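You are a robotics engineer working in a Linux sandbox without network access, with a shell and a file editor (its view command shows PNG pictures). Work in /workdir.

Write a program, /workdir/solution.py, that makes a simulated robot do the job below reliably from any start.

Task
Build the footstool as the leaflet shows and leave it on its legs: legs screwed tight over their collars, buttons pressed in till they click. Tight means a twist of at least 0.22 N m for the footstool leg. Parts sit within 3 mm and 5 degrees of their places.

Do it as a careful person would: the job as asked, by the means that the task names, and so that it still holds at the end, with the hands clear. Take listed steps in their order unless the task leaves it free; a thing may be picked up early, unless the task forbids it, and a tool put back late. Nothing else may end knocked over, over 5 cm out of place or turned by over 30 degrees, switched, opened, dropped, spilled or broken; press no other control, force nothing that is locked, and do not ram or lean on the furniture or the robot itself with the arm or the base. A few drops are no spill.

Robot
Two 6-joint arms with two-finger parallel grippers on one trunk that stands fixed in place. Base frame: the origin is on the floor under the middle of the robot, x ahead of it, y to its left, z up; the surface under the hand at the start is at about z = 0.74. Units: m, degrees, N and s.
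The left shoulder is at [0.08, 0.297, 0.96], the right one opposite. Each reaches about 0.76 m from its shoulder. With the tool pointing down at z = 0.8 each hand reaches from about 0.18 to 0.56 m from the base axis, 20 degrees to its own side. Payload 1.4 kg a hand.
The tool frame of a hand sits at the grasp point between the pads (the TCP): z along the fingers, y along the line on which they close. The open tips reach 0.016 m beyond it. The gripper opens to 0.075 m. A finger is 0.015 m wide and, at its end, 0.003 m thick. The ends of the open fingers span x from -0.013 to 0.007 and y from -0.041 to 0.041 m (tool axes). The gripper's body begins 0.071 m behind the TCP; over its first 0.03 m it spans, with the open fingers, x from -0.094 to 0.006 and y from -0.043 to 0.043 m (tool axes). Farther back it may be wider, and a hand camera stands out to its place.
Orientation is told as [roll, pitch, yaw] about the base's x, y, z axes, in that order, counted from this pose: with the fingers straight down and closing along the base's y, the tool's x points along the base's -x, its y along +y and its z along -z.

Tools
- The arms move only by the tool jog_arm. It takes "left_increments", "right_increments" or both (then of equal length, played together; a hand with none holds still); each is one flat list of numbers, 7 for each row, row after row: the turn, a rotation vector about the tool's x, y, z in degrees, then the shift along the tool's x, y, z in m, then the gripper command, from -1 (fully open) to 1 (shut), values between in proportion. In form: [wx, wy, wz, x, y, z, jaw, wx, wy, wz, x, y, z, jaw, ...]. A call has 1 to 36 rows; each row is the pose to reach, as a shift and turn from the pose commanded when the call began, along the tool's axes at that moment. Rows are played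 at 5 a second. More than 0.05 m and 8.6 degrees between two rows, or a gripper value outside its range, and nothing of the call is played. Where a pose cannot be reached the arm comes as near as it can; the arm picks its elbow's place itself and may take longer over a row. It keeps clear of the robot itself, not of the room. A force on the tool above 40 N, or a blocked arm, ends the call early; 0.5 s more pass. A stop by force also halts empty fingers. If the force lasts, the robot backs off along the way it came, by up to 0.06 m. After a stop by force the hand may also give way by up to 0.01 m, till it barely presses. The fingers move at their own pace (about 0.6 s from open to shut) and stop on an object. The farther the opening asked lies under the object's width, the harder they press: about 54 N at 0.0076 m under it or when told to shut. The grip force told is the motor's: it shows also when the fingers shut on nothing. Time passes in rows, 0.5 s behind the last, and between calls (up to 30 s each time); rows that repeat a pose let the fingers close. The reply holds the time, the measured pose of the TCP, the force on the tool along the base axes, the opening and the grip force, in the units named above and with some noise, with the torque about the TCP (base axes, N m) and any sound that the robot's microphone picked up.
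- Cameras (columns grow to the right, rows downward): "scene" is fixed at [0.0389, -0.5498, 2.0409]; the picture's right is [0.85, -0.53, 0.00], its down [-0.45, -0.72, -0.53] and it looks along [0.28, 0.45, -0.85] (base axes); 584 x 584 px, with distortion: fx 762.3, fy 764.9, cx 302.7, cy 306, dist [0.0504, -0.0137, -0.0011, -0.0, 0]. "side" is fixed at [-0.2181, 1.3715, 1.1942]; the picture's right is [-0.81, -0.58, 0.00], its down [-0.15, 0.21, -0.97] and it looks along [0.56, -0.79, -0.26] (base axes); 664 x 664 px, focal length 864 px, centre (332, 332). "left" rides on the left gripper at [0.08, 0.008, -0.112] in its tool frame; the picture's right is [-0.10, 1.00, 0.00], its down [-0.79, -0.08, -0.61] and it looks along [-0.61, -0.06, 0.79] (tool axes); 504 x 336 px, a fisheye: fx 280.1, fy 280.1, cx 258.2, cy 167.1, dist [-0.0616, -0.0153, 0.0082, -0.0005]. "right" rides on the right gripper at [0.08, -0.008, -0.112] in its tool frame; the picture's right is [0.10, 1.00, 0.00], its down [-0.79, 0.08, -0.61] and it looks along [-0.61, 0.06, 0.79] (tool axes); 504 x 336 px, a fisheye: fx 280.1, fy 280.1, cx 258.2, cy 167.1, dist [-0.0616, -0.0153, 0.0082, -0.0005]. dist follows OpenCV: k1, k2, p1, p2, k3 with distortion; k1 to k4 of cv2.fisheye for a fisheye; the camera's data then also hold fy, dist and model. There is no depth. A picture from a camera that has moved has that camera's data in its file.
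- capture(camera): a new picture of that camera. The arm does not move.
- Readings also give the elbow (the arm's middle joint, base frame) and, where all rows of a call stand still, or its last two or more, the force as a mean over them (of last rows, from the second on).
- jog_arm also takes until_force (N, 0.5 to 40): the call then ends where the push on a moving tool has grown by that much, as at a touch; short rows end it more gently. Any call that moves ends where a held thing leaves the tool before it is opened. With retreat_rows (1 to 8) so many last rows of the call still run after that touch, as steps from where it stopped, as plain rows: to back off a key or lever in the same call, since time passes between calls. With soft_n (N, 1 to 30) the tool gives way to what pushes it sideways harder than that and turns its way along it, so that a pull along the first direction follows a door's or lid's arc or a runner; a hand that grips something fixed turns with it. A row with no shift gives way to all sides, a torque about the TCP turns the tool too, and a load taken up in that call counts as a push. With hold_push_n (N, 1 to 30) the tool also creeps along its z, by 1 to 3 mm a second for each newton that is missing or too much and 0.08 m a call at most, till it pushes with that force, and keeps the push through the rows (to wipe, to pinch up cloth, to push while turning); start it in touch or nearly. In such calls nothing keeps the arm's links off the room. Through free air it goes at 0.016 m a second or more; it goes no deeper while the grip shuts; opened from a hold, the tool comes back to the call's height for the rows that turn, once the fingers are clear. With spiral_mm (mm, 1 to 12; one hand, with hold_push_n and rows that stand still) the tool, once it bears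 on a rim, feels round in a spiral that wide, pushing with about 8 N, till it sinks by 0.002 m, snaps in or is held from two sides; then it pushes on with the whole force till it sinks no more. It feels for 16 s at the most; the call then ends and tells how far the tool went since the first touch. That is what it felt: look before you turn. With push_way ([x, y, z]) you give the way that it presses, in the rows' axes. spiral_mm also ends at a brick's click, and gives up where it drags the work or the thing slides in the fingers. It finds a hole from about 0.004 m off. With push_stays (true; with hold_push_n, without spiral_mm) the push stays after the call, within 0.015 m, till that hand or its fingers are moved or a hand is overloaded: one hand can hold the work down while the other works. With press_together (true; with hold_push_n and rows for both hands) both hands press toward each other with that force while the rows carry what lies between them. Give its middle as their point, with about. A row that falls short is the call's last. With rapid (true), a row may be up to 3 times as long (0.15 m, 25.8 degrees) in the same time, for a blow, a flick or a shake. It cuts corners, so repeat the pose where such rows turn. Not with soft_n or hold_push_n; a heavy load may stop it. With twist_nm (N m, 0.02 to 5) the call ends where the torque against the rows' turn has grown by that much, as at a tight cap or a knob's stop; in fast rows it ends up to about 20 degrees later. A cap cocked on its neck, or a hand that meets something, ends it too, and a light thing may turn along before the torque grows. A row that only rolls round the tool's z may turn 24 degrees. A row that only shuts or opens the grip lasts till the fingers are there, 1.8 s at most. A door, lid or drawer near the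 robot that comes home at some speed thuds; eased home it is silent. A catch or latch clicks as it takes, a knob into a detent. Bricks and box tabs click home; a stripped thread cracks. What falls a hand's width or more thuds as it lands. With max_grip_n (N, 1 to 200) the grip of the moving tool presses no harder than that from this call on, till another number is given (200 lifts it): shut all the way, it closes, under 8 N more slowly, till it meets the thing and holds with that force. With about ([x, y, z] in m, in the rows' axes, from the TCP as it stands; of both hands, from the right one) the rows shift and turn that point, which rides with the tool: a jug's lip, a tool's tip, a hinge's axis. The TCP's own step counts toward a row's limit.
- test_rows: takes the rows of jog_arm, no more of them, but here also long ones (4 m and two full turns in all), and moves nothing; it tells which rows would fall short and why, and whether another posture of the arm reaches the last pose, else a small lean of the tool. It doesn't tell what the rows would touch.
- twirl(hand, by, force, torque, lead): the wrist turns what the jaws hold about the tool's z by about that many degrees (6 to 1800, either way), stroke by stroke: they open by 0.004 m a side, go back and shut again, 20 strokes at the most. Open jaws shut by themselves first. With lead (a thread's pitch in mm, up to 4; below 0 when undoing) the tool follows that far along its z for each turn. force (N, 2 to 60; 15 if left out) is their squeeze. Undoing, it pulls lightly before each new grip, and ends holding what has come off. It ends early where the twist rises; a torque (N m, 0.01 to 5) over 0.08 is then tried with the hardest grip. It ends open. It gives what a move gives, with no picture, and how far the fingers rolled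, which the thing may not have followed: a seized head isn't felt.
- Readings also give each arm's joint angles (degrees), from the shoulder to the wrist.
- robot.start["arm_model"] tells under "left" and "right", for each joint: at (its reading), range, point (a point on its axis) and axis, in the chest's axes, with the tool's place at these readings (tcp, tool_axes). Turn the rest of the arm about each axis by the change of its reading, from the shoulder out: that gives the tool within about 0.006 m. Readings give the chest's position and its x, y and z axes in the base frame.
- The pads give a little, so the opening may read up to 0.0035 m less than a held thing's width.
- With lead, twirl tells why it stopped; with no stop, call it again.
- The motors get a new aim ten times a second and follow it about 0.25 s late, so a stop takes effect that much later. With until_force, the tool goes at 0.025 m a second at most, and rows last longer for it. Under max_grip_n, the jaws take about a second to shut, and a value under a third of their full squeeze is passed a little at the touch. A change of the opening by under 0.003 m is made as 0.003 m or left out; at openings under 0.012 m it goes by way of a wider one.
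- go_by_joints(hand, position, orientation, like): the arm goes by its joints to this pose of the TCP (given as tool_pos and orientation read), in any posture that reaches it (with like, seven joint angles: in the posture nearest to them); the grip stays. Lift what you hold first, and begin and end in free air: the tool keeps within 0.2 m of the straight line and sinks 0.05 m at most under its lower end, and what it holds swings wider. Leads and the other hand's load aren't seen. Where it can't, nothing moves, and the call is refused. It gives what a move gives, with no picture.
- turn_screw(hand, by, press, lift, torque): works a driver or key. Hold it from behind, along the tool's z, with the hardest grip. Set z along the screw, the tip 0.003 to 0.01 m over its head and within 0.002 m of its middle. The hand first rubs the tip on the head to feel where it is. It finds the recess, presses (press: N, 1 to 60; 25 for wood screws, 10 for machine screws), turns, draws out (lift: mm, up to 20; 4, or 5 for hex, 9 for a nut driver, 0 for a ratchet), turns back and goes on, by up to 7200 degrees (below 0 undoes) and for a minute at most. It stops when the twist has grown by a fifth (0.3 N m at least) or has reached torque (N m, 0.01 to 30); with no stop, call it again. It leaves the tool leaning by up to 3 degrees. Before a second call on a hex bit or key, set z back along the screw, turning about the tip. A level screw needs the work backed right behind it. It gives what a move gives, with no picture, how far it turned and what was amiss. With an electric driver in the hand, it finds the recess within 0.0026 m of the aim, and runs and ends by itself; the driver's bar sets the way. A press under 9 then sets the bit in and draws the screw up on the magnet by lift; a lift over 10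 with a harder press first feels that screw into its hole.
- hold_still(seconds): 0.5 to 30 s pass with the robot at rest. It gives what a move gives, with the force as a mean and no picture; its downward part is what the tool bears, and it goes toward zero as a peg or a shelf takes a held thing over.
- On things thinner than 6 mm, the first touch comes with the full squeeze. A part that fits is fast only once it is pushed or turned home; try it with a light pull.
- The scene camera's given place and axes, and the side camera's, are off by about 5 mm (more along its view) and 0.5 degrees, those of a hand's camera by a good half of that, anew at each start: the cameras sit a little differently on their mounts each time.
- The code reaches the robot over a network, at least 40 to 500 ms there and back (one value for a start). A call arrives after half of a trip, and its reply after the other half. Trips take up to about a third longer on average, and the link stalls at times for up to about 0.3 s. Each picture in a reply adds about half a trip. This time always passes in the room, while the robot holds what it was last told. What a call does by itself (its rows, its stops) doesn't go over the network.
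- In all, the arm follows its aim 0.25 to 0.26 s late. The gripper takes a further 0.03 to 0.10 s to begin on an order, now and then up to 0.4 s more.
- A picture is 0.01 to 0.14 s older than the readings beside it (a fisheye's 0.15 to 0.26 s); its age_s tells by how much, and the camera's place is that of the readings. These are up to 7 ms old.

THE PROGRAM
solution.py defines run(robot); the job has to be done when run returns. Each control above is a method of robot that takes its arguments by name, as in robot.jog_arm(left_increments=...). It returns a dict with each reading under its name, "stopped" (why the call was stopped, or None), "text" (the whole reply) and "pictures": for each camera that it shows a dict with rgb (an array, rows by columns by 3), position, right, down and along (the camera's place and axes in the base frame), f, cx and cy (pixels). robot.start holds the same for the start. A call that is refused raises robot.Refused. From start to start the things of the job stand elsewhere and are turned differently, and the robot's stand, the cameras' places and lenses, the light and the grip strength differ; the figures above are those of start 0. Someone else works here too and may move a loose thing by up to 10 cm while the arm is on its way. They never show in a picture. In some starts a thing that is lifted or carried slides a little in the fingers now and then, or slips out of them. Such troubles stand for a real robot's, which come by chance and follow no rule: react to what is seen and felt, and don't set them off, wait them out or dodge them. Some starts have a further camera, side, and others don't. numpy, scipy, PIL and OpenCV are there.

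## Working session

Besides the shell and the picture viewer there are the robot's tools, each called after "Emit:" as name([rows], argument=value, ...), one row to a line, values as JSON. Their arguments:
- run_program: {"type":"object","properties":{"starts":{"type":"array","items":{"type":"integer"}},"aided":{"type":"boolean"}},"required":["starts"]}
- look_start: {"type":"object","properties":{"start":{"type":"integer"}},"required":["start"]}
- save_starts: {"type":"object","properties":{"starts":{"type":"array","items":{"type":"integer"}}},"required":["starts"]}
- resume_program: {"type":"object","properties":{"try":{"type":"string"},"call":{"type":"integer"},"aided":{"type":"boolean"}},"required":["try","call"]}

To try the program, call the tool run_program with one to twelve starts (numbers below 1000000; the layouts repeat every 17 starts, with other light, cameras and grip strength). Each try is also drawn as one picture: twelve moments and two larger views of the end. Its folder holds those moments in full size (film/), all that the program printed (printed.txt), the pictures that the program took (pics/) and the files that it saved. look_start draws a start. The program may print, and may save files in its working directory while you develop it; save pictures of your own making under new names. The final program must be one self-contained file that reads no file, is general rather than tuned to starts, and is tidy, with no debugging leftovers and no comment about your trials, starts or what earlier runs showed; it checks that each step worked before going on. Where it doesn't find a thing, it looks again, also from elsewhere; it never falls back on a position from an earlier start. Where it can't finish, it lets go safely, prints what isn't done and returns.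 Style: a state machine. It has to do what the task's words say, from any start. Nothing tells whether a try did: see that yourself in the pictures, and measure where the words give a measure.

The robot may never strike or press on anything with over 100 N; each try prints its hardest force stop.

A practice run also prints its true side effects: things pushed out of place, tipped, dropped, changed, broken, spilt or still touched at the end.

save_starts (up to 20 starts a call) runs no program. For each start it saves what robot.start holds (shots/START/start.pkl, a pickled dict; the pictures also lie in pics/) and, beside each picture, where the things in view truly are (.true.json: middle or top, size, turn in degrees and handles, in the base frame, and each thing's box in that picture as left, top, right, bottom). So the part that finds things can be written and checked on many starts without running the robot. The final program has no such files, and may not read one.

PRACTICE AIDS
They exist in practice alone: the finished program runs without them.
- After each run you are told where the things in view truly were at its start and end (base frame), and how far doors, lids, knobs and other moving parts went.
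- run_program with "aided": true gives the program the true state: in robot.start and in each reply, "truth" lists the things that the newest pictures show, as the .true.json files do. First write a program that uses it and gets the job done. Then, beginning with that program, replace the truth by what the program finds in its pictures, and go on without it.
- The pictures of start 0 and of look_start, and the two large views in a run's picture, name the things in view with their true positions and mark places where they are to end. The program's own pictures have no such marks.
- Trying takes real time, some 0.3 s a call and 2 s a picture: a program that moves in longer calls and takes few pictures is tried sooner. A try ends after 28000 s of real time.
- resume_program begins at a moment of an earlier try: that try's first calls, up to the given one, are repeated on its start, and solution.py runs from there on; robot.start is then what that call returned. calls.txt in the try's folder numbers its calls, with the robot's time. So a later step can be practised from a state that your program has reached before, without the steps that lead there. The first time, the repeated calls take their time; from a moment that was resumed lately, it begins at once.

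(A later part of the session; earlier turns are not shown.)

```bash
cd /workdir/dev; sed -n 1,330p src/60_handle.py
```

```text
# ---------------------------------------------------------------- taking hold and letting go

TIP = 19 * DEG


def tipping(shape, T, back, angle=TIP):
    """The motion that raises a resting part on the side that lies this way, while its far edge stays down."""
    R = Rotation.from_rotvec(angle * cross(back, Z).reshape(-1, 3)).as_matrix().reshape(back.shape + (3,))
    corners = carry(T, shape.corners)
    heel = corners[(R[..., 2, :] @ corners.T).argmin(-1)]
    return pose(heel * [1, 1, 0] + corners[:, 2].min() * Z - (R @ heel[..., None])[..., 0], R)


class Grasp(NamedTuple):
    """Poses of a hand in a part's frame: before it shuts, once it is shut, and where it comes from and goes back to.
    Where the part reaches up to the wrist, the last joint has to stay turned to one side (+1 or -1)."""
    open: np.ndarray
    shut: np.ndarray
    entry: np.ndarray
    side: int = 0

    def at(self, T):
        return Grasp(T @ self.open, T @ self.shut, T @ self.entry, self.side + 0 * (T @ self.open)[..., 0, 0])

    def pick(self, index):
        return Grasp(*(hands[index] for hands in self))

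    @property
    def back(self):
        return unit((self.entry - self.open)[..., :3, 3])


class Grasps:
    """The ways to hold a kind of part: a row for each way, a column for each like turn of the part."""

    def __init__(self, shape, turns, opening, squeeze, mass, lift, centre=np.zeros(3)):
        self.shape, self.turns, self.opening, self.squeeze = shape, pose(R=turns), opening, squeeze
        self.weight, self.lift, self.centre = -9.81 * mass * Z, lift, centre
        self.all = Grasp(*np.zeros((3, 0, len(turns), 4, 4)), np.zeros((0, len(turns))))
        self.widths = self.costs = self.fitting_costs = np.zeros(0)
        self.bulky = shape in (STOOL, PAD)

    def add(self, grasp, width, cost, fitting_cost=0.0):
        self.all = Grasp(*(np.vstack([old, [new]]) for old, new in zip(self.all, grasp.at(self.turns))))
        self.widths, self.costs = np.r_[self.widths, width], np.r_[self.costs, cost]
        self.fitting_costs = np.r_[self.fitting_costs, fitting_cost]

    def nip(self, width, level, pitches, by_tips=True, at=np.eye(4), skew=0.0, cost=0.0, fitting_cost=0.0, side=0):
        """Nip at a level, or with the fingers' lowest corner on it, tilted about the closing line."""
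        for pitch in np.array(pitches) * DEG:
            rise = by_tips * 0.007 * (np.cos(pitch) + abs(np.sin(pitch)))
            T = pose((level + rise) * Z - ry(pitch) @ NIP, ry(pitch))
            entry = at @ shifted(T, self.lift * Z)
            self.add(Grasp(at @ pose(R=rz(skew)) @ T, at @ T, entry, side), width, cost + pitch ** 2 + max(pitch, 0),
                     fitting_cost + 4 * ramp(abs(pitch), 28 * DEG, 55 * DEG))
        return self

    def placed(self, grasp, T):
        """A grasp's poses with the part at this pose. Small parts, however they lie, are taken from above."""
        hands = grasp.at(T)
        if self.shape is STOOL:
            steeper = tipping(STOOL, T, hands.back) @ hands.entry
            return hands._replace(entry=pose(hands.entry[..., :3, 3], steeper[..., :3, :3]))
        return hands if self.bulky else hands._replace(entry=shifted(hands.open, self.lift * Z))

    def stages(self, grasp, T, aim):
        """The hand's poses, empty and laden, where the part is to be "taken" from a pose, or "put" or "fitted" there."""
        hands = self.placed(grasp, T)
        empty = hands.open if aim == "taken" or aim == "put" and self.shape is PAD else hands.shut
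        laden, entries = hands.shut, [hands.entry]
        if self.bulky and aim != "fitted":
            laden = tipping(self.shape, T, hands.back) @ laden
            if self.shape is PAD:
                entries = [shifted(hands.entry, up * Z) for up in (4 * MM, 0.04, 0.08)]
            elif aim == "put":
                empty = tipping(self.shape, T, hands.back, TIP / 2) @ empty
        return [shifted(empty, 4 * MM * Z), *entries], [shifted(laden, up * Z) for up in (4 * MM, 0.035)]

    def strain(self, arm, grasp, empty, laden):
        """A cost for stages near the joints' limits; infinite out of reach."""
        centres = (inv(grasp.shut) @ np.r_[self.centre, 1])[..., :3]
        others = [stiff(arm, T) for T in empty[1:]] + [stiff(arm, T, self.weight, centres) for T in laden[1 - self.bulky:]]
        wrist = np.any(grasp.side) and grasp.side * (grasp.side * 52 * DEG - arm.reach(laden[0])[..., 5]) > 0
        return stiff(arm, empty[0]) + np.max(others, 0) + np.where(wrist, np.inf, 0)

    def cramped(self, space, grasp, T, aim):
        """A cost for grasps that come near the joints' limits or other things; infinite if they are barred."""
        empty, laden = self.stages(grasp, T, aim)
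        costs = self.strain(space.arm, grasp, empty, laden) + 20 * empty[0][..., 2, 1] ** 2 * (not self.bulky)
        if self.shape is PAD and aim == "fitted":  # It may sag in the fingers, which the wrist has to make up for.
            sagged = [laden[0] @ pose(R=turn(axis, angle)) for axis in (0, 2) for angle in both(4 * DEG)]
            costs += np.minimum(np.max([stiff(space.arm, hand) for hand in sagged], 0), 5)
        if aim == "taken" and self.shape.radius < 0.1:
            eyes = (empty[1] @ space.arm.errors.drawn_mount)[..., :3, 3]
            costs += 5 * hidden(T[:3, 3], eyes.reshape(-1, 3), space.bodies, 0.0).reshape(costs.shape)
        for stage in empty + laden * self.bulky:
            some = np.isfinite(costs)
            room = space.room(space.arm.reach(stage[some]), self.opening, load=False)
            costs[some] += np.where(room > 1.5 * MM, 4 * ramp(room, 5 * MM, 0), np.inf)
        return costs


def rail_grasps(shape):
    """The frame is held across a long rail, from below. Between its legs the hand has little play;
    then the rail may also be held from its outer edge or its top."""
    grasps = Grasps(shape, END_FOR_END, 0.06, 200, *((0.68, 0.04) if shape is FRAME else (1.1, 0.05, -0.022 * Z)))
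    for R in END_FOR_END:
        below = pose(0.08 * Y, rx(np.pi) @ R)
        if shape is FRAME:
            grasps.nip(0.04, -0.0105, PITCHES[:-3], at=below)
        else:
            for side in (1, -1):
                for pitch, aside in ((10, -0.018), (15, -0.03)):
                    grasps.nip(0.04, -0.0105, [pitch], at=below @ pose(aside * X), cost=-40 * aside, side=side)
            grasps.nip(0.025, -0.034, PITCHES[:-2], at=pose(0.1 * Y, rx(-np.pi / 2) @ R))
            grasps.nip(0.04, -0.016, PITCHES[:-2], at=pose(0.08 * Y, R))
    return grasps


def slat_grasps():
    """A slat is held across its width. Fingers that come askew turn it straight as they shut."""
    grasps = Grasps(SLAT, END_FOR_END, 0.07, 200, 0.04, 0.04)
    for along, skew, _ in grid([-0.06, -0.03, 0, 0.03, 0.06], [-32, 0, 32], [0]):
        grasps.nip(0.04, -0.004, PITCHES, at=pose(along * Y, rz(np.pi / 2)), skew=skew * DEG,
                   cost=(along / 0.04) ** 2 + (skew / 20) ** 2)
    return grasps


def edge_grasps(depth):
    """The pad is held by an edge, with one finger slid this deep into the gap that its dowels leave."""
    def hand(pitch, slant, roll, aside, opening, level):
        R = ry(pitch * DEG) @ rx(slant * DEG) @ rz(roll * DEG)
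        tips = grid(both(0.007), [(opening / 2 + 0.003) * np.sign(roll)], [-0.016]) @ R.T
        return pose([depth, aside, level] - np.r_[tips[:, :2].mean(0), tips[:, 2].min()], R)

    grasps = Grasps(PAD, END_FOR_END, OPEN, 200, 0.5, depth + 0.028)
    for side, asides, cost in ((pose(-0.1495 * X), [-0.06, 0, 0.06], 1.0),
                               (pose(-0.11 * Y, rz(np.pi / 2)), [-0.1, -0.06, 0, 0.06, 0.1], 0.0)):
        for slant, roll, aside in grid(np.arange(-50, 51, 10), both(90), asides):
            for pitch, steep in ((-71, 0), (-65, 3)):
                T = hand(pitch, slant, roll, aside, OPEN, -0.0315)
                grasp = Grasp(T, hand(-90, slant, roll, aside, 0.045, -0.0255), shifted(T, -grasps.lift * X))
                grasps.add(grasp.at(side), 0.0455, cost + steep + (slant / 40) ** 2 + (aside / 0.065) ** 2)
    return grasps


PITCHES = (40, 30, 20, 10, 0, -10, -20, -28, -35, -40, -44, -48, -52)
GRASPS = {grasps.shape: grasps for grasps in (
    Grasps(COLLAR, ALL_ROUND, 0.056, 30, 0.05, 0.035).nip(0.042, -0.0027, PITCHES),
    Grasps(BUTTON, ALL_ROUND, 0.046, 25, 0.005, 0.035).nip(0.026, -0.005, PITCHES + (-56,))
    .nip(0.026, 0, (-110, -90, -70, 70, 90, 110), False, fitting_cost=np.inf)
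    .nip(0.026, -0.0027, (40, 20, 0, -20, -40, -48), at=pose(R=rx(np.pi)), cost=1, fitting_cost=np.inf),
    Grasps(LEG, ALL_ROUND, 0.047, 30, 0.07, 0.05).nip(0.032, 0.003, PITCHES, False)
    .nip(0.0275, 0.045, (0, -20, -40, -52, -60, -68, -75, -82), False, cost=0.3, fitting_cost=np.inf)
    .nip(0.032, 0.003, (-125, -105, -87, -68, 55, 70, 87, 105, 125), False, cost=0.3, fitting_cost=np.inf),
    slat_grasps(), rail_grasps(FRAME), rail_grasps(STOOL), edge_grasps(0.021))}
IN_HAND = np.r_[1.5 * MM, 0.7 * MM, 1.5 * MM, 1.2 * DEG, 3 * DEG, 1.2 * DEG]
RELAY_COST = 1.5


class Move(NamedTuple):
    """A part is taken by a hand with a grasp; if it has to be passed on, it is put down at a stop."""
    cost: float
    part: Part = None
    arm: Arm = None
    grasp: Grasp = None
    width: float = None
    stop: np.ndarray = None


def least(costs):
    return min(grasps.min() for grasps in costs.values())


def cheapest(moves):
    return min(moves, key=lambda move: move.cost, default=Move(np.inf))


class Handler(Scout):
    """Picks parts up, passes them from hand to hand by way of the table, and puts them in place."""

    def holds(self, part, T, aim="taken", among=None, but=()):
        """For each arm, the cost of each grasp of the part, were it at this pose; infinite where among is."""
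        grasps, costs = GRASPS[part.shape], {}
        for arm in self.arms:
            space = Space(self.world, arm, [part, *but] + self.world.of(SLAT) * (part.shape is PAD), alone=True)
            own = grasps.costs / 2 + (grasps.fitting_costs if aim == "fitted" else 0)
            rows = np.isfinite(own if among is None else own + among[arm].min(1))
            costs[arm] = np.full(grasps.all.open.shape[:2], np.inf)
            if rows.any():
                costs[arm][rows] = own[rows, None] + grasps.cramped(space, grasps.all.pick(rows), T, aim)
        return costs

    def fits(self, part, T):
        return self.holds(part, shifted(T, 0.024 * Z * (part.shape is PAD)), "fitted")

    def link(self, part, start, end):
        """The best move between two poses, given the costs of the grasps at each."""
        moves, grasps = [], GRASPS[part.shape]
        for arm in self.arms:
            costs = start[arm] + end[arm].min(1)[:, None]
            costs = costs + max(part.mishaps, self.setbacks) * self.dice.uniform(0.5, 1.5, costs.shape)
            best = np.unravel_index(costs.argmin(), costs.shape)
            moves.append(Move(costs[best], part, arm, grasps.all.pick(best), grasps.widths[best[0]]))
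        return cheapest(moves)

    def free_spots(self, part, arms, shunned=(), size=None):
        """Poses in which the part could stand on the table, the roomiest and handiest for these arms first."""
        world = self.world
        spots = CHART[::5, ::5].reshape(-1, 3) + 0.008 * Z
        spots = spots[world.table.distance(spots) < -0.035]
        size = size or norm(part.shape.corners[:, :2]).max()
        costs = 0.5 * norm(spots - part.place) + ramp(world.table.distance(spots), -0.09, -0.035)
        for shape, T in [*world.bodies(part), *world.fixtures, *shunned]:
            height = carry(T, shape.corners)[:, 2].max() - TABLE
            room = prism(carry(T, shape.corners), 0, 2).distance(spots) - size
            costs += np.where(room > 0.016, 1.5 * ramp(room, 0.045 + 0.4 * min(height, 0.15), 0.01), np.inf)
        for arm in arms:
            out = norm((spots - ROOT[arm.side])[:, :2])
            costs += np.where(out < 0.67, 3 * ramp(out, 0.42, 0.67) ** 2 + 2 * ramp(out, 0.28, 0.18), np.inf)
        for _ in range(30):
            if not np.isfinite(costs.min()):
                return
            spot = spots[costs.argmin()]
            costs[norm(spots - spot) < 0.04] = np.inf
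            yield pose([*spot[:2], TABLE - part.shape.corners[:, 2].min()], rz(heading(part.pose)))

    def relays(self, part, start, spots, end):
        """Moves that leave a part at one of these spots, fit to be taken on. A button would topple, so it is laid down."""
        for spot in spots if np.isfinite(least(start) + least(end)) else ():
            moves = []
            for stop in shifted(TOPPLED.poses, [*spot[:2, 3], TABLE]) if part.shape is BUTTON else [spot]:
                move = self.link(part, start, self.holds(part, stop, "put", start))
                if np.isfinite(move.cost):
                    onward = self.link(part, self.holds(part, stop, among=end), end)
                    moves.append(move._replace(cost=move.cost + RELAY_COST + onward.cost, stop=stop))
            if np.isfinite(cheapest(moves).cost):
                yield cheapest(moves)

    def plan(self, part, goal):
        """The next move that takes the part toward a pose, directly if that can be done."""
        start, end = self.holds(part, part.pose), self.fits(part, goal)
        moves = [self.link(part, start, end)]
        if part.shape is PAD:
            return moves[0]
        giver, taker = (min(self.arms, key=lambda arm: costs[arm].min()) for costs in (start, end))
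        if moves[0].cost > start[giver].min() + end[taker].min() + RELAY_COST + 1 + part.mishaps:
            moves += islice(self.relays(part, start, self.free_spots(part, {giver, taker}), end), 3)
        if cheapest(moves).cost > 18 and lean(part.pose) > 20 * DEG and np.isfinite(start[giver].min()):
            moves.append(self.tumble(part, giver, start))
        if cheapest(moves).cost == np.inf > least(end):
            moves += islice(self.relays(part, start, self.free_spots(part, [giver]), start), 1)
        return cheapest(moves)

    def tumble(self, part, arm, start):
        """A move that stands a fallen part up, or lays it so that it can be stood up, or at least more nearly."""
        moves, grasps = [], GRASPS[part.shape]
        for spot in islice(self.free_spots(part, [arm], size=part.shape.radius), 0, 12, 3):
            standing = self.holds(part, spot, "put")
            moves.append(self.link(part, start, standing)._replace(stop=spot))
            for lie in (lie for lie in LIES if lie.shape is part.shape and 0 < lie.tilt < 100):
                for stop in shifted(grasps.turns[::4] @ lie.poses[0], [*spot[:2, 3], TABLE]):
                    move = self.link(part, start, self.holds(part, stop, "put", start))
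                    if np.isfinite(move.cost):
                        onward = self.link(part, self.holds(part, stop, among=standing), standing).cost
                        moves.append(move._replace(cost=move.cost + min(onward + 2, 10 + 4 * lean(stop)), stop=stop))
        move = cheapest(moves)
        return move._replace(cost=move.cost + 4)

    def fetch(self, parts, goal):
        """Get one of these parts into a hand that can take it to the goal. Gives that arm."""
        for _ in range(6):
            parts = sorted(parts, key=lambda part: norm(part.place - goal[:3, 3]) + 0.2 * part.mishaps)
            move = Move(np.inf)
            for part in parts:
                move = cheapest([move, self.plan(part, goal)])
                if move.cost < 7:
                    break
            if move.cost > 7 and self.make_room(move.part or parts[0]) or move.cost == np.inf and self.drag(parts[0]):
                continue
            if not np.isfinite(move.cost):
                break
            print("fetch", move.part, move.arm.side, "cost %.1f" % move.cost, "pitch %.0f" % (lean(move.grasp.open) / DEG), move.stop is not None and move.stop[:3, 3])  # DEV
            self.pick(move)
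            if move.stop is None:
                return move.arm
            self.put_down(move.arm, move.stop)
            parts = [move.part]
        raise Trouble(f"no hand can bring the {parts[0]} to its place")

    def shift(self, move):
        print("shift", move.part, move.arm.side, "cost %.1f" % move.cost, "pitch %.0f" % (lean(move.grasp.open) / DEG), move.stop[:3, 3], "%.0f" % (heading(move.stop) / DEG))  # DEV
        self.pick(move)
        self.put_down(move.arm, move.stop)

    def make_room(self, part):
        """Move a loose neighbour away if it badly hinders the best grasp of a part. Tells whether it did."""
        small = [other for other in self.world.parts
                 if other is not part and other.bearer is None and other.shape.radius < 0.1]
        free = self.holds(part, part.pose, but=small)
        if not least(free) + 2.5 < least(self.holds(part, part.pose)) + part.mishaps:
            return False
        move = self.link(part, free, free)
        middles, radii = arm_balls(move.arm, move.arm.reach(part.pose @ move.grasp.open)[None], OPEN)
        rooms = {other: room_around(middles, radii, [(other.shape, other.pose)])[0] for other in small}
        shunned = [obstacle(prism(middles[0, :-LINK_COUNT], 0, 1))]
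        return any(rooms[other] < 0.015 and self.put_aside(other, shunned) for other in sorted(small, key=rooms.get))

    def put_aside(self, part, shunned):
        """Move a part to a free spot outside the shunned bodies. Tells whether that could be done."""
        start = self.holds(part, part.pose)
        arm = min(self.arms, key=lambda arm: start[arm].min())
        move = next(self.relays(part, start, self.free_spots(part, [arm], shunned), start), None)
        if move:
            self.shift(move)
        return bool(move)

    def drag(self, part):
        """Bear on a part that no hand can grasp and draw it to where one can. Tells whether that was called for."""
        if least(self.holds(part, part.pose)) < np.inf:
            return False
        R = np.vstack([ALL_ROUND @ ry(pitch) @ rz(roll)
                       for pitch, roll, _ in grid([40, 25, 0, -25, -50, -62, -70], [-90, 0, 90], [0]) * DEG])
        top, options = np.r_[part.place[:2], carry(part.pose, part.shape.corners)[:, 2].max()], []
        for way in np.vstack([length * ALL_ROUND[::2] @ X for length in (0.045, 0.07, 0.12)]):
            path = carry(part.pose, part.shape.skin) + np.linspace(0.3, 1, 6)[:, None, None] * way + 3 * MM * Z
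            if room_around(path, np.zeros(1), self.world.bodies(part)).min() < MM:
                continue
```

```bash
cd /workdir/dev; sed -n 331,610p src/60_handle.py
```

```text
            onward = least(self.holds(part, shifted(part.pose, way))) + 15 * norm(way)
            hands = pose(top - 6 * MM * unit(way) + 0.016 * R[:, :, 2], R)
            for arm in self.arms * bool(onward < np.inf and self.world.table.distance(part.place + way) < -0.03):
                space, costs = Space(self.world, arm, [part], alone=True), onward + lean(hands)
                for T in (hands, shifted(hands, way / 2), shifted(hands, way), shifted(hands, 0.015 * Z)):
                    costs = costs + np.where(space.room(arm.reach(T), 0.0) > 4 * MM, stiff(arm, T), np.inf)
                options.append((costs.min(), arm, shifted(hands[costs.argmin()], -part.place), way))
        cost, arm, hand, way = min(options, key=lambda option: option[0], default=[np.inf] * 4)
        if cost == np.inf:
            return False
        print("drag", part, arm.side, "cost %.1f pitch %.0f" % (cost, lean(hand) / DEG), way)  # DEV
        self.travel(arm, Space(self.world, arm).way_off(shifted(hand, part.place + 0.01 * Z), 0.03, OPEN / 2), OPEN / 2)
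        self.make_sure(arm, part)
        arm.glide(shifted(hand, part.place + 8 * MM * Z), 0.006, jaw=0.0)
        arm.settle(shifted(hand, part.place + 8 * MM * Z), 1.5 * MM)
        arm.burden_at = NIP
        for T in (shifted(hand, part.place - MM * Z), shifted(hand, part.place - MM * Z + way)):
            arm.glide(T, 0.004, burden=3 * Z, free=False, partly=True)
        arm.glide(shifted(arm.pose, 0.015 * Z), burden=np.zeros(3), partly=True)
        self.world.put(part, None, shifted(part.pose, way), 2 * RESTING)
        self.rise(arm, 0.03)
        arm.grip(OPEN / 2)
        self.make_sure(arm, part)
        return True

    def pick(self, move):
        """Look at the part from close by, go to it, shut the fingers on it and lift it."""
        world, arm, part, grasps = self.world, move.arm, move.part, GRASPS[move.part.shape]
        low = part.place[2] < TABLE + 0.1
        bearing = 5 * MM * low if part.shape is PAD else 1.5 * MM * min(part.mishaps, 3)
        part.mishaps += 1
        hands = grasps.placed(move.grasp, part.pose)
        self.travel(arm, shifted(hands.entry, 0.012 * (1 - hands.back[2]) * Z), grasps.opening)
        self.make_sure(arm, part)
        self.close_in(arm, part.pose @ move.grasp.open, max(grasps.lift - 0.022, 0.016) * hands.back, bearing)
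        if part.shape is BUTTON:
            if self.look(arm, part):
                arm.nudge(NIP, carry(part.pose @ move.grasp.open, NIP), MM)
            elif part.misses:
                self.make_sure(arm, part)
        arm.move, arm.heard, before = move, [], part.pose
        if low or part.shape is not PAD:
            self.homes[part.shape] = before
        if part.shape is PAD:
            self.scoop(move, hands.back)
        arm.grip(0, max_grip_n=grasps.squeeze)
        print("grip", arm.opening, arm.reply[arm.side + "_grip_force"])  # DEV
        if abs(arm.opening + 1.5 * MM - move.width) > 4.5 * MM:
            world.put(part, None, before, RESTING)
            raise Trouble(f"the fingers missed the {part}")
        if np.allclose(move.grasp.open, move.grasp.shut):
            T = shifted(part.pose, -(inv(arm.pose) @ part.pose @ move.grasp.shut)[1, 3] * arm.pose[:3, 1])
        else:
            T = arm.pose @ inv(move.grasp.shut)
        world.put(part, arm, T, IN_HAND * (2.5 if part.shape is PAD else 1))
        arm.held, arm.burden_at = part, carry(part.local, grasps.centre)
        if part.shape in (LEG, BUTTON):
            arm.grip(0, max_grip_n=200)
        arm.gripped = arm.opening
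        self.bear(arm, 0.8 * grasps.weight)
        arm.glide(shifted(arm.pose, 0.035 * Z), 0.012 * arm.pace(), burden=grasps.weight, partly=True)
        print("lifted", gap(before, part.pose) / U6, arm.force, arm.gripped, arm.opening)  # DEV
        self.check_hold(arm)
        print("seen", gap(before, part.pose) / U6)  # DEV
        part.mishaps -= 1

    def bear(self, arm, burden):
        """Take up a weight or give it up, little by little, without moving."""
        rows = int(norm(burden - arm.burden) / 1.5)
        if rows:
            arm.follow([arm.posture] * rows, burden=burden, free=False, rest=0)

    def scoop(self, move, back):
        """With one finger under the pad's edge, tip the pad until it lies flat on that finger."""
        move.arm.burden_at = NIP
        move.part.local = tipping(PAD, move.part.pose, back) @ move.part.pose
        T = shifted(move.part.pose @ move.grasp.shut, -0.014 * Z - 0.008 * back)
        move.arm.glide(T, 0.006, burden=0.45 * GRASPS[PAD].weight, free=False, partly=True)

    def close_in(self, arm, T, off, bearing):
        """Take the open fingers to a grasp, taking aim once more this far short of it. They may bear on the table."""
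        arm.glide(shifted(T, off))
        if unit(off)[2] > 0.7:
            arm.nudge(NIP, carry(T, NIP), 1.5 * MM)
        else:
            arm.settle(shifted(T, off), 1.5 * MM)
        if bearing:
            self.lower(arm, bearing)
        arm.glide(shifted(arm.pose, arm.miss(T) @ unit(off) * unit(off) - bearing * Z), 0.008, free=False)
        if norm(arm.miss(T) @ T[:3, :3] * [1, 0.5, 1]) > 2 * MM:
            arm.glide(shifted(T, -bearing * Z), free=False)
        print("grasp miss", arm.miss(T) / MM)  # DEV

    def see_hold(self, arm, *others):
        """See how the part sits in the fingers, where it may have slid. Tells whether that could be seen."""
        part, world, down = arm.held, self.world, -Z
        if part.shape.taper:  # The fingers close in as it slides along its axis.
            low, high, wide, narrow = part.shape.taper
            slid = (arm.gripped - arm.opening) / 2 * (high - low) / (wide - narrow)
            down = down + part.pose[:3, 2] * part.pose[2, 2]
            if slid > 4 * MM:
                part.local, arm.gripped = part.local @ pose(-slid * Z), arm.opening
                world.doubt(part, 4 * SLID)
        self.look(arm, part, *others)
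        match = self.view.seen.get(part, 0.6 if part in self.view.missed else 1)
        if match < 0.8:
            swung = arm.pose @ pose(NIP, ry(np.array([0, -14, 14, -30, 30]) * DEG)) @ shifted(part.local, -NIP)
            sunk = np.arange(0, min(0.045, part.shape.radius) * norm(down) + MM, 0.008)
            guesses = np.vstack([shifted(swung, by * unit(down)) for by in sunk])
            world.find_again(self.view, part, guesses, 3 * SLID, match + 0.1)
            print("slid", match, self.view.seen.get(part), gap(inv(arm.move.grasp.shut), part.local) / U6, arm.opening)  # DEV
        return part not in self.view.missed

    def check_hold(self, arm, *bearer):
        """Make sure that the part is still held well, and that its bearer-to-be is there."""
        part = arm.held
        for _ in range(2):
            if self.see_hold(arm, *bearer) and all(self.view.seen.keys() & {one, *self.world.family(one)} for one in bearer):
                if bearer and norm(carry(inv(part.local), NIP) - carry(arm.move.grasp.shut, NIP)) > 0.022:
                    raise Trouble(f"the {part} has slid far in the fingers")
                return
        raise Trouble(f"the {part} or its place is not seen as expected")

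    def present_grasp(self, arm):
        return arm.move.grasp.at(inv(arm.move.grasp.shut @ arm.held.local))

    def best_turn(self, arm, T, aim="fitted"):
        """Of the poses in which the held part looks as at this one, the one that the hand reaches best."""
        part, grasps = arm.held, GRASPS[arm.held.shape]
        present, planned = self.present_grasp(arm), arm.move.grasp
        for grasp in [present] + [planned] * bool(norm(gap(present.shut, planned.shut)[3:]) < 8 * DEG):
            turned = grasp.at(grasps.turns)
            costs = grasps.cramped(Space(self.world, arm, alone=True), turned, T, aim)
            costs += 0.1 * np.nan_to_num(np.abs(arm.reach(T @ turned.shut) - arm.posture)[:, 5])
            if np.isfinite(costs.min()):
                return T @ grasps.turns[costs.argmin()]
        raise Trouble(f"as it sits in the hand, the {part} cannot be brought to {np.round(T[:3, 3], 3)}")

    def put_down(self, arm, T):
        """Stand the held part on the table. A hand that holds it from one side lets the far side touch first."""
        part, T = arm.held, self.best_turn(arm, T, "put")
        back = GRASPS[part.shape].placed(self.present_grasp(arm), T).back
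        landing = tipping(part.shape, T, back) @ T
        self.travel(arm, shifted(landing, 0.03 * Z) @ inv(part.local))
        seen = self.see_hold(arm)
        if seen:
            above = shifted(landing, (0.008 + 0.04 * part.shape.radius) * Z)
            arm.glide(above @ inv(part.local), 0.012 * arm.pace(), partly=True)
        height = np.inf
        while 1.5 * MM < part.place[2] - landing[2, 3] < height - 2.5 * MM:
            height = part.place[2] - landing[2, 3]
            self.lower(arm, min(height + MM, 0.012))
        print("put down", gap(landing, part.pose) / U6, arm.force)  # DEV
        if seen and part.place[2] - landing[2, 3] > 0.011 + 0.01 * part.mishaps:
            self.last_known.append(T[:3, 3] * [1, 1, 0] + TABLE * Z)
            raise Trouble(f"something lies in the way of the {part}")
        T = moved(T, gap(landing, part.pose) * [1, 1, 0, 0, 0, 1])
        if GRASPS[part.shape].bulky:
            self.let_down(arm, T, back)
        else:
            self.release(arm, None, T, TOPPLED.spread if lean(T) > 20 * DEG else RESTING)

    def let_down(self, arm, T, back):
        """Tip a bulky part into its resting pose as far as the hand can go along, and let it sink the rest."""
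        part, grasps = arm.held, GRASPS[arm.held.shape]
        hands = grasps.placed(self.present_grasp(arm), T)
        self.bear(arm, 0.3 * grasps.weight)
        arc = arm.reach(np.array([tipping(part.shape, T, back, angle) for angle in np.linspace(TIP, 0, 14)]) @ hands.shut)
        count = int(np.cumprod(Space(self.world, arm).room(arc, grasps.opening, load=False) > 0).sum())
        arm.follow([arm.posture, *arc[1:count]], burden=np.zeros(3), free=False)
        print("let down", count, gap(T, part.pose) / U6, arm.force)  # DEV
        arm.held = None
        self.world.put(part, None, T, RESTING * [2, 2, 2, 1, 1, 1])
        for opening in np.linspace(arm.opening, grasps.opening, 4)[1:]:
            arm.grip(opening)
        arm.glide(shifted(arm.pose, arm.miss(hands.open)), 0.005, free=False, partly=True)
        arm.glide(shifted(arm.pose, 0.025 * back), 0.008, free=False, partly=True)
        arm.glide(hands.entry, 0.008, free=False, partly=True)
        self.make_sure(arm, part)
        print("released", gap(T, part.pose) / U6, true_button(arm))  # DEV

    def hover(self, arm, bearer, seat, off):
        """Bring the held part's lowest point exactly this far off its seat, going by what the camera shows."""
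        part = arm.held
        T = shifted(bearer.pose @ seat, off) @ inv(part.local)
        arm.glide(T, 0.006)
        arm.settle(T, point=carry(part.local, part.shape.foot))
        self.check_hold(arm, bearer)
        print("in hand", part.local[:3, 3] / MM, "lean %.1f" % (lean(part.pose) / DEG), gap(bearer.pose @ seat, part.pose)[:3] / MM, true_button(arm))  # DEV
        arm.nudge(carry(part.local, part.shape.foot), carry(bearer.pose @ seat, part.shape.foot) + off)

    def lower(self, arm, by):
        arm.glide(shifted(arm.pose, -by * Z), 0.003, free=False, partly=True)

    def feel_in(self, arm, T, rim):
        """Bear lightly on the rim and rub across the hole till the part sinks. Tells whether it has."""
        part = arm.held
        goal = carry(T, part.shape.foot) + (rim - 6 * MM) * Z
        self.lower(arm, carry(part.pose, part.shape.foot)[2] - goal[2])
        beyond, last = 0.0, np.zeros(3)
        for strokes_left in range(7)[::-1]:
            way = goal - carry(part.pose, part.shape.foot)
            print("  feel", -way / MM, arm.force, true_button(arm))  # DEV
            beyond = min(beyond + 2.5 * MM, 0.011) if norm(way - last) < 1.5 * MM else 5 * MM
            if way[2] > -2.5 * MM or norm(way[:2]) > 0.012 or not strokes_left:
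                return way[2] > -2.5 * MM and norm(way[:2]) < 5 * MM
            ahead, last = unit((way + self.dice.normal(0, 0.4 * MM, 3)) * [1, 1, 0]), way
            stroke = np.arange(0, norm(way[:2]) + beyond, 1.5 * MM)[:, None] * ahead + way * Z
            arm.follow(arm.reach(shifted(arm.pose, stroke)), free=False)

    def rub(self, arm, start, along, width, has_sunk):
        """Zigzag the hand about a pose, quickly along one way and slowly across it, till the held part has sunk."""
        phases = np.linspace(0, 2 * np.pi, 71)[1:, None]
        path = 0.7 * width * np.sin(10 * phases) * along + width * np.sin(phases) * cross(Z, unit(along))
        for piece in np.split(path, 5):
            if not has_sunk():
                arm.follow(arm.reach(shifted(start, piece)), free=False)

    def press(self, arm, point, forces):
        """Bear down at a point of the hand, harder and harder till there is a click. Gives its height under that load."""
        T, arm.burden_at = arm.pose, point
        for force in forces:
            if not arm.clicked():
                arm.follow([arm.reach(T)] * 2, burden=force * Z, free=False)
                print("  press", force, arm.miss(T) / MM, arm.force, true_button(arm))  # DEV
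        height = carry(arm.pose, point)[2]
        arm.follow([arm.posture] * 2, burden=np.zeros(3), free=False, rest=0)
        return height

    def sink(self, arm, T, rim, rest):
        """Lower a part that has passed its rim; a button is pushed on. Tells whether it went well down."""
        part = arm.held
        self.lower(arm, part.place[2] - T[2, 3] - rest)
        print("lowered", gap(T, part.pose) / U6, arm.force, true_button(arm))  # DEV
        if part.shape is BUTTON:
            return self.press(arm, carry(part.local, -0.008 * Z), [10]) + 0.008 < T[2, 3] + 4.5 * MM or arm.clicked()
        return part.place[2] < T[2, 3] + rim - 4.5 * MM

    def insert(self, arm, bearer, seat, rim, rest=0.0):
        """Lower the held part past a rim this high over its seat, down to where it comes to rest, and let go."""
        part, world = arm.held, self.world
        seat = inv(bearer.pose) @ self.best_turn(arm, bearer.pose @ seat)
        outward = unit(((bearer.pose @ seat)[:3, 3] - ROOT[arm.side]) * [1, 1, 0])
        self.travel(arm, shifted(bearer.pose @ seat, (rim + 0.02) * Z) @ inv(part.local))
        world.doubt(bearer, SETTLED * (bearer.shape is FOOTSTOOL))
        self.check_hold(arm, bearer)
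        for nearer, width in np.array([[0, 0], [1.2, 0], [0, 4], [1.2, 5], [-1, 6]]) * MM:
            self.hover(arm, bearer, seat, (rim + 3.5 * MM) * Z - nearer * outward)
            T = bearer.pose @ seat
            sunk = self.feel_in(arm, T, rim)
            if width and not sunk:
                level = part.place[2] - 3 * MM
                start = pose([*T[:2, 3], level], T[:3, :3]) @ inv(part.local)
                self.rub(arm, start, 2 * outward, width, lambda: part.place[2] < level)
                print("rubbed")  # DEV
                sunk = self.feel_in(arm, T, rim)
            world.doubt(bearer, SETTLED if bearer.shape is FOOTSTOOL else 0.5 * NUDGED)
            if (sunk or part.shape is BUTTON and arm.clicked()) and self.sink(arm, T, rim, rest):
                return self.release(arm, bearer, shifted(T, rest * Z), SEATED)
            world.doubt(part, SLID)
            arm.glide(shifted(arm.pose, 0.01 * Z), partly=True)
        raise Trouble(f"the {part} does not go in")

    def release(self, arm, bearer, T, spread):
        """Open the fingers and draw them off; the part stays at this pose, give or take."""
        self.bear(arm, np.zeros(3))
        arm.follow([arm.posture], burden=np.zeros(3), free=False, rest=0)
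        part, arm.held = arm.held, None
        self.world.put(part, bearer, T, spread)
        seat = part.local
        arm.grip(arm.opening + 0.014)
        self.rise(arm, GRASPS[part.shape].lift)
        if not self.is_there(arm, part) or bearer and norm((part.local - seat)[:2, 3]) > 3 * MM:
            self.lose(part)
            raise Trouble(f"the {part} did not stay where it was put")
        print("released", gap(T, part.pose) / U6, true_button(arm))  # DEV
```

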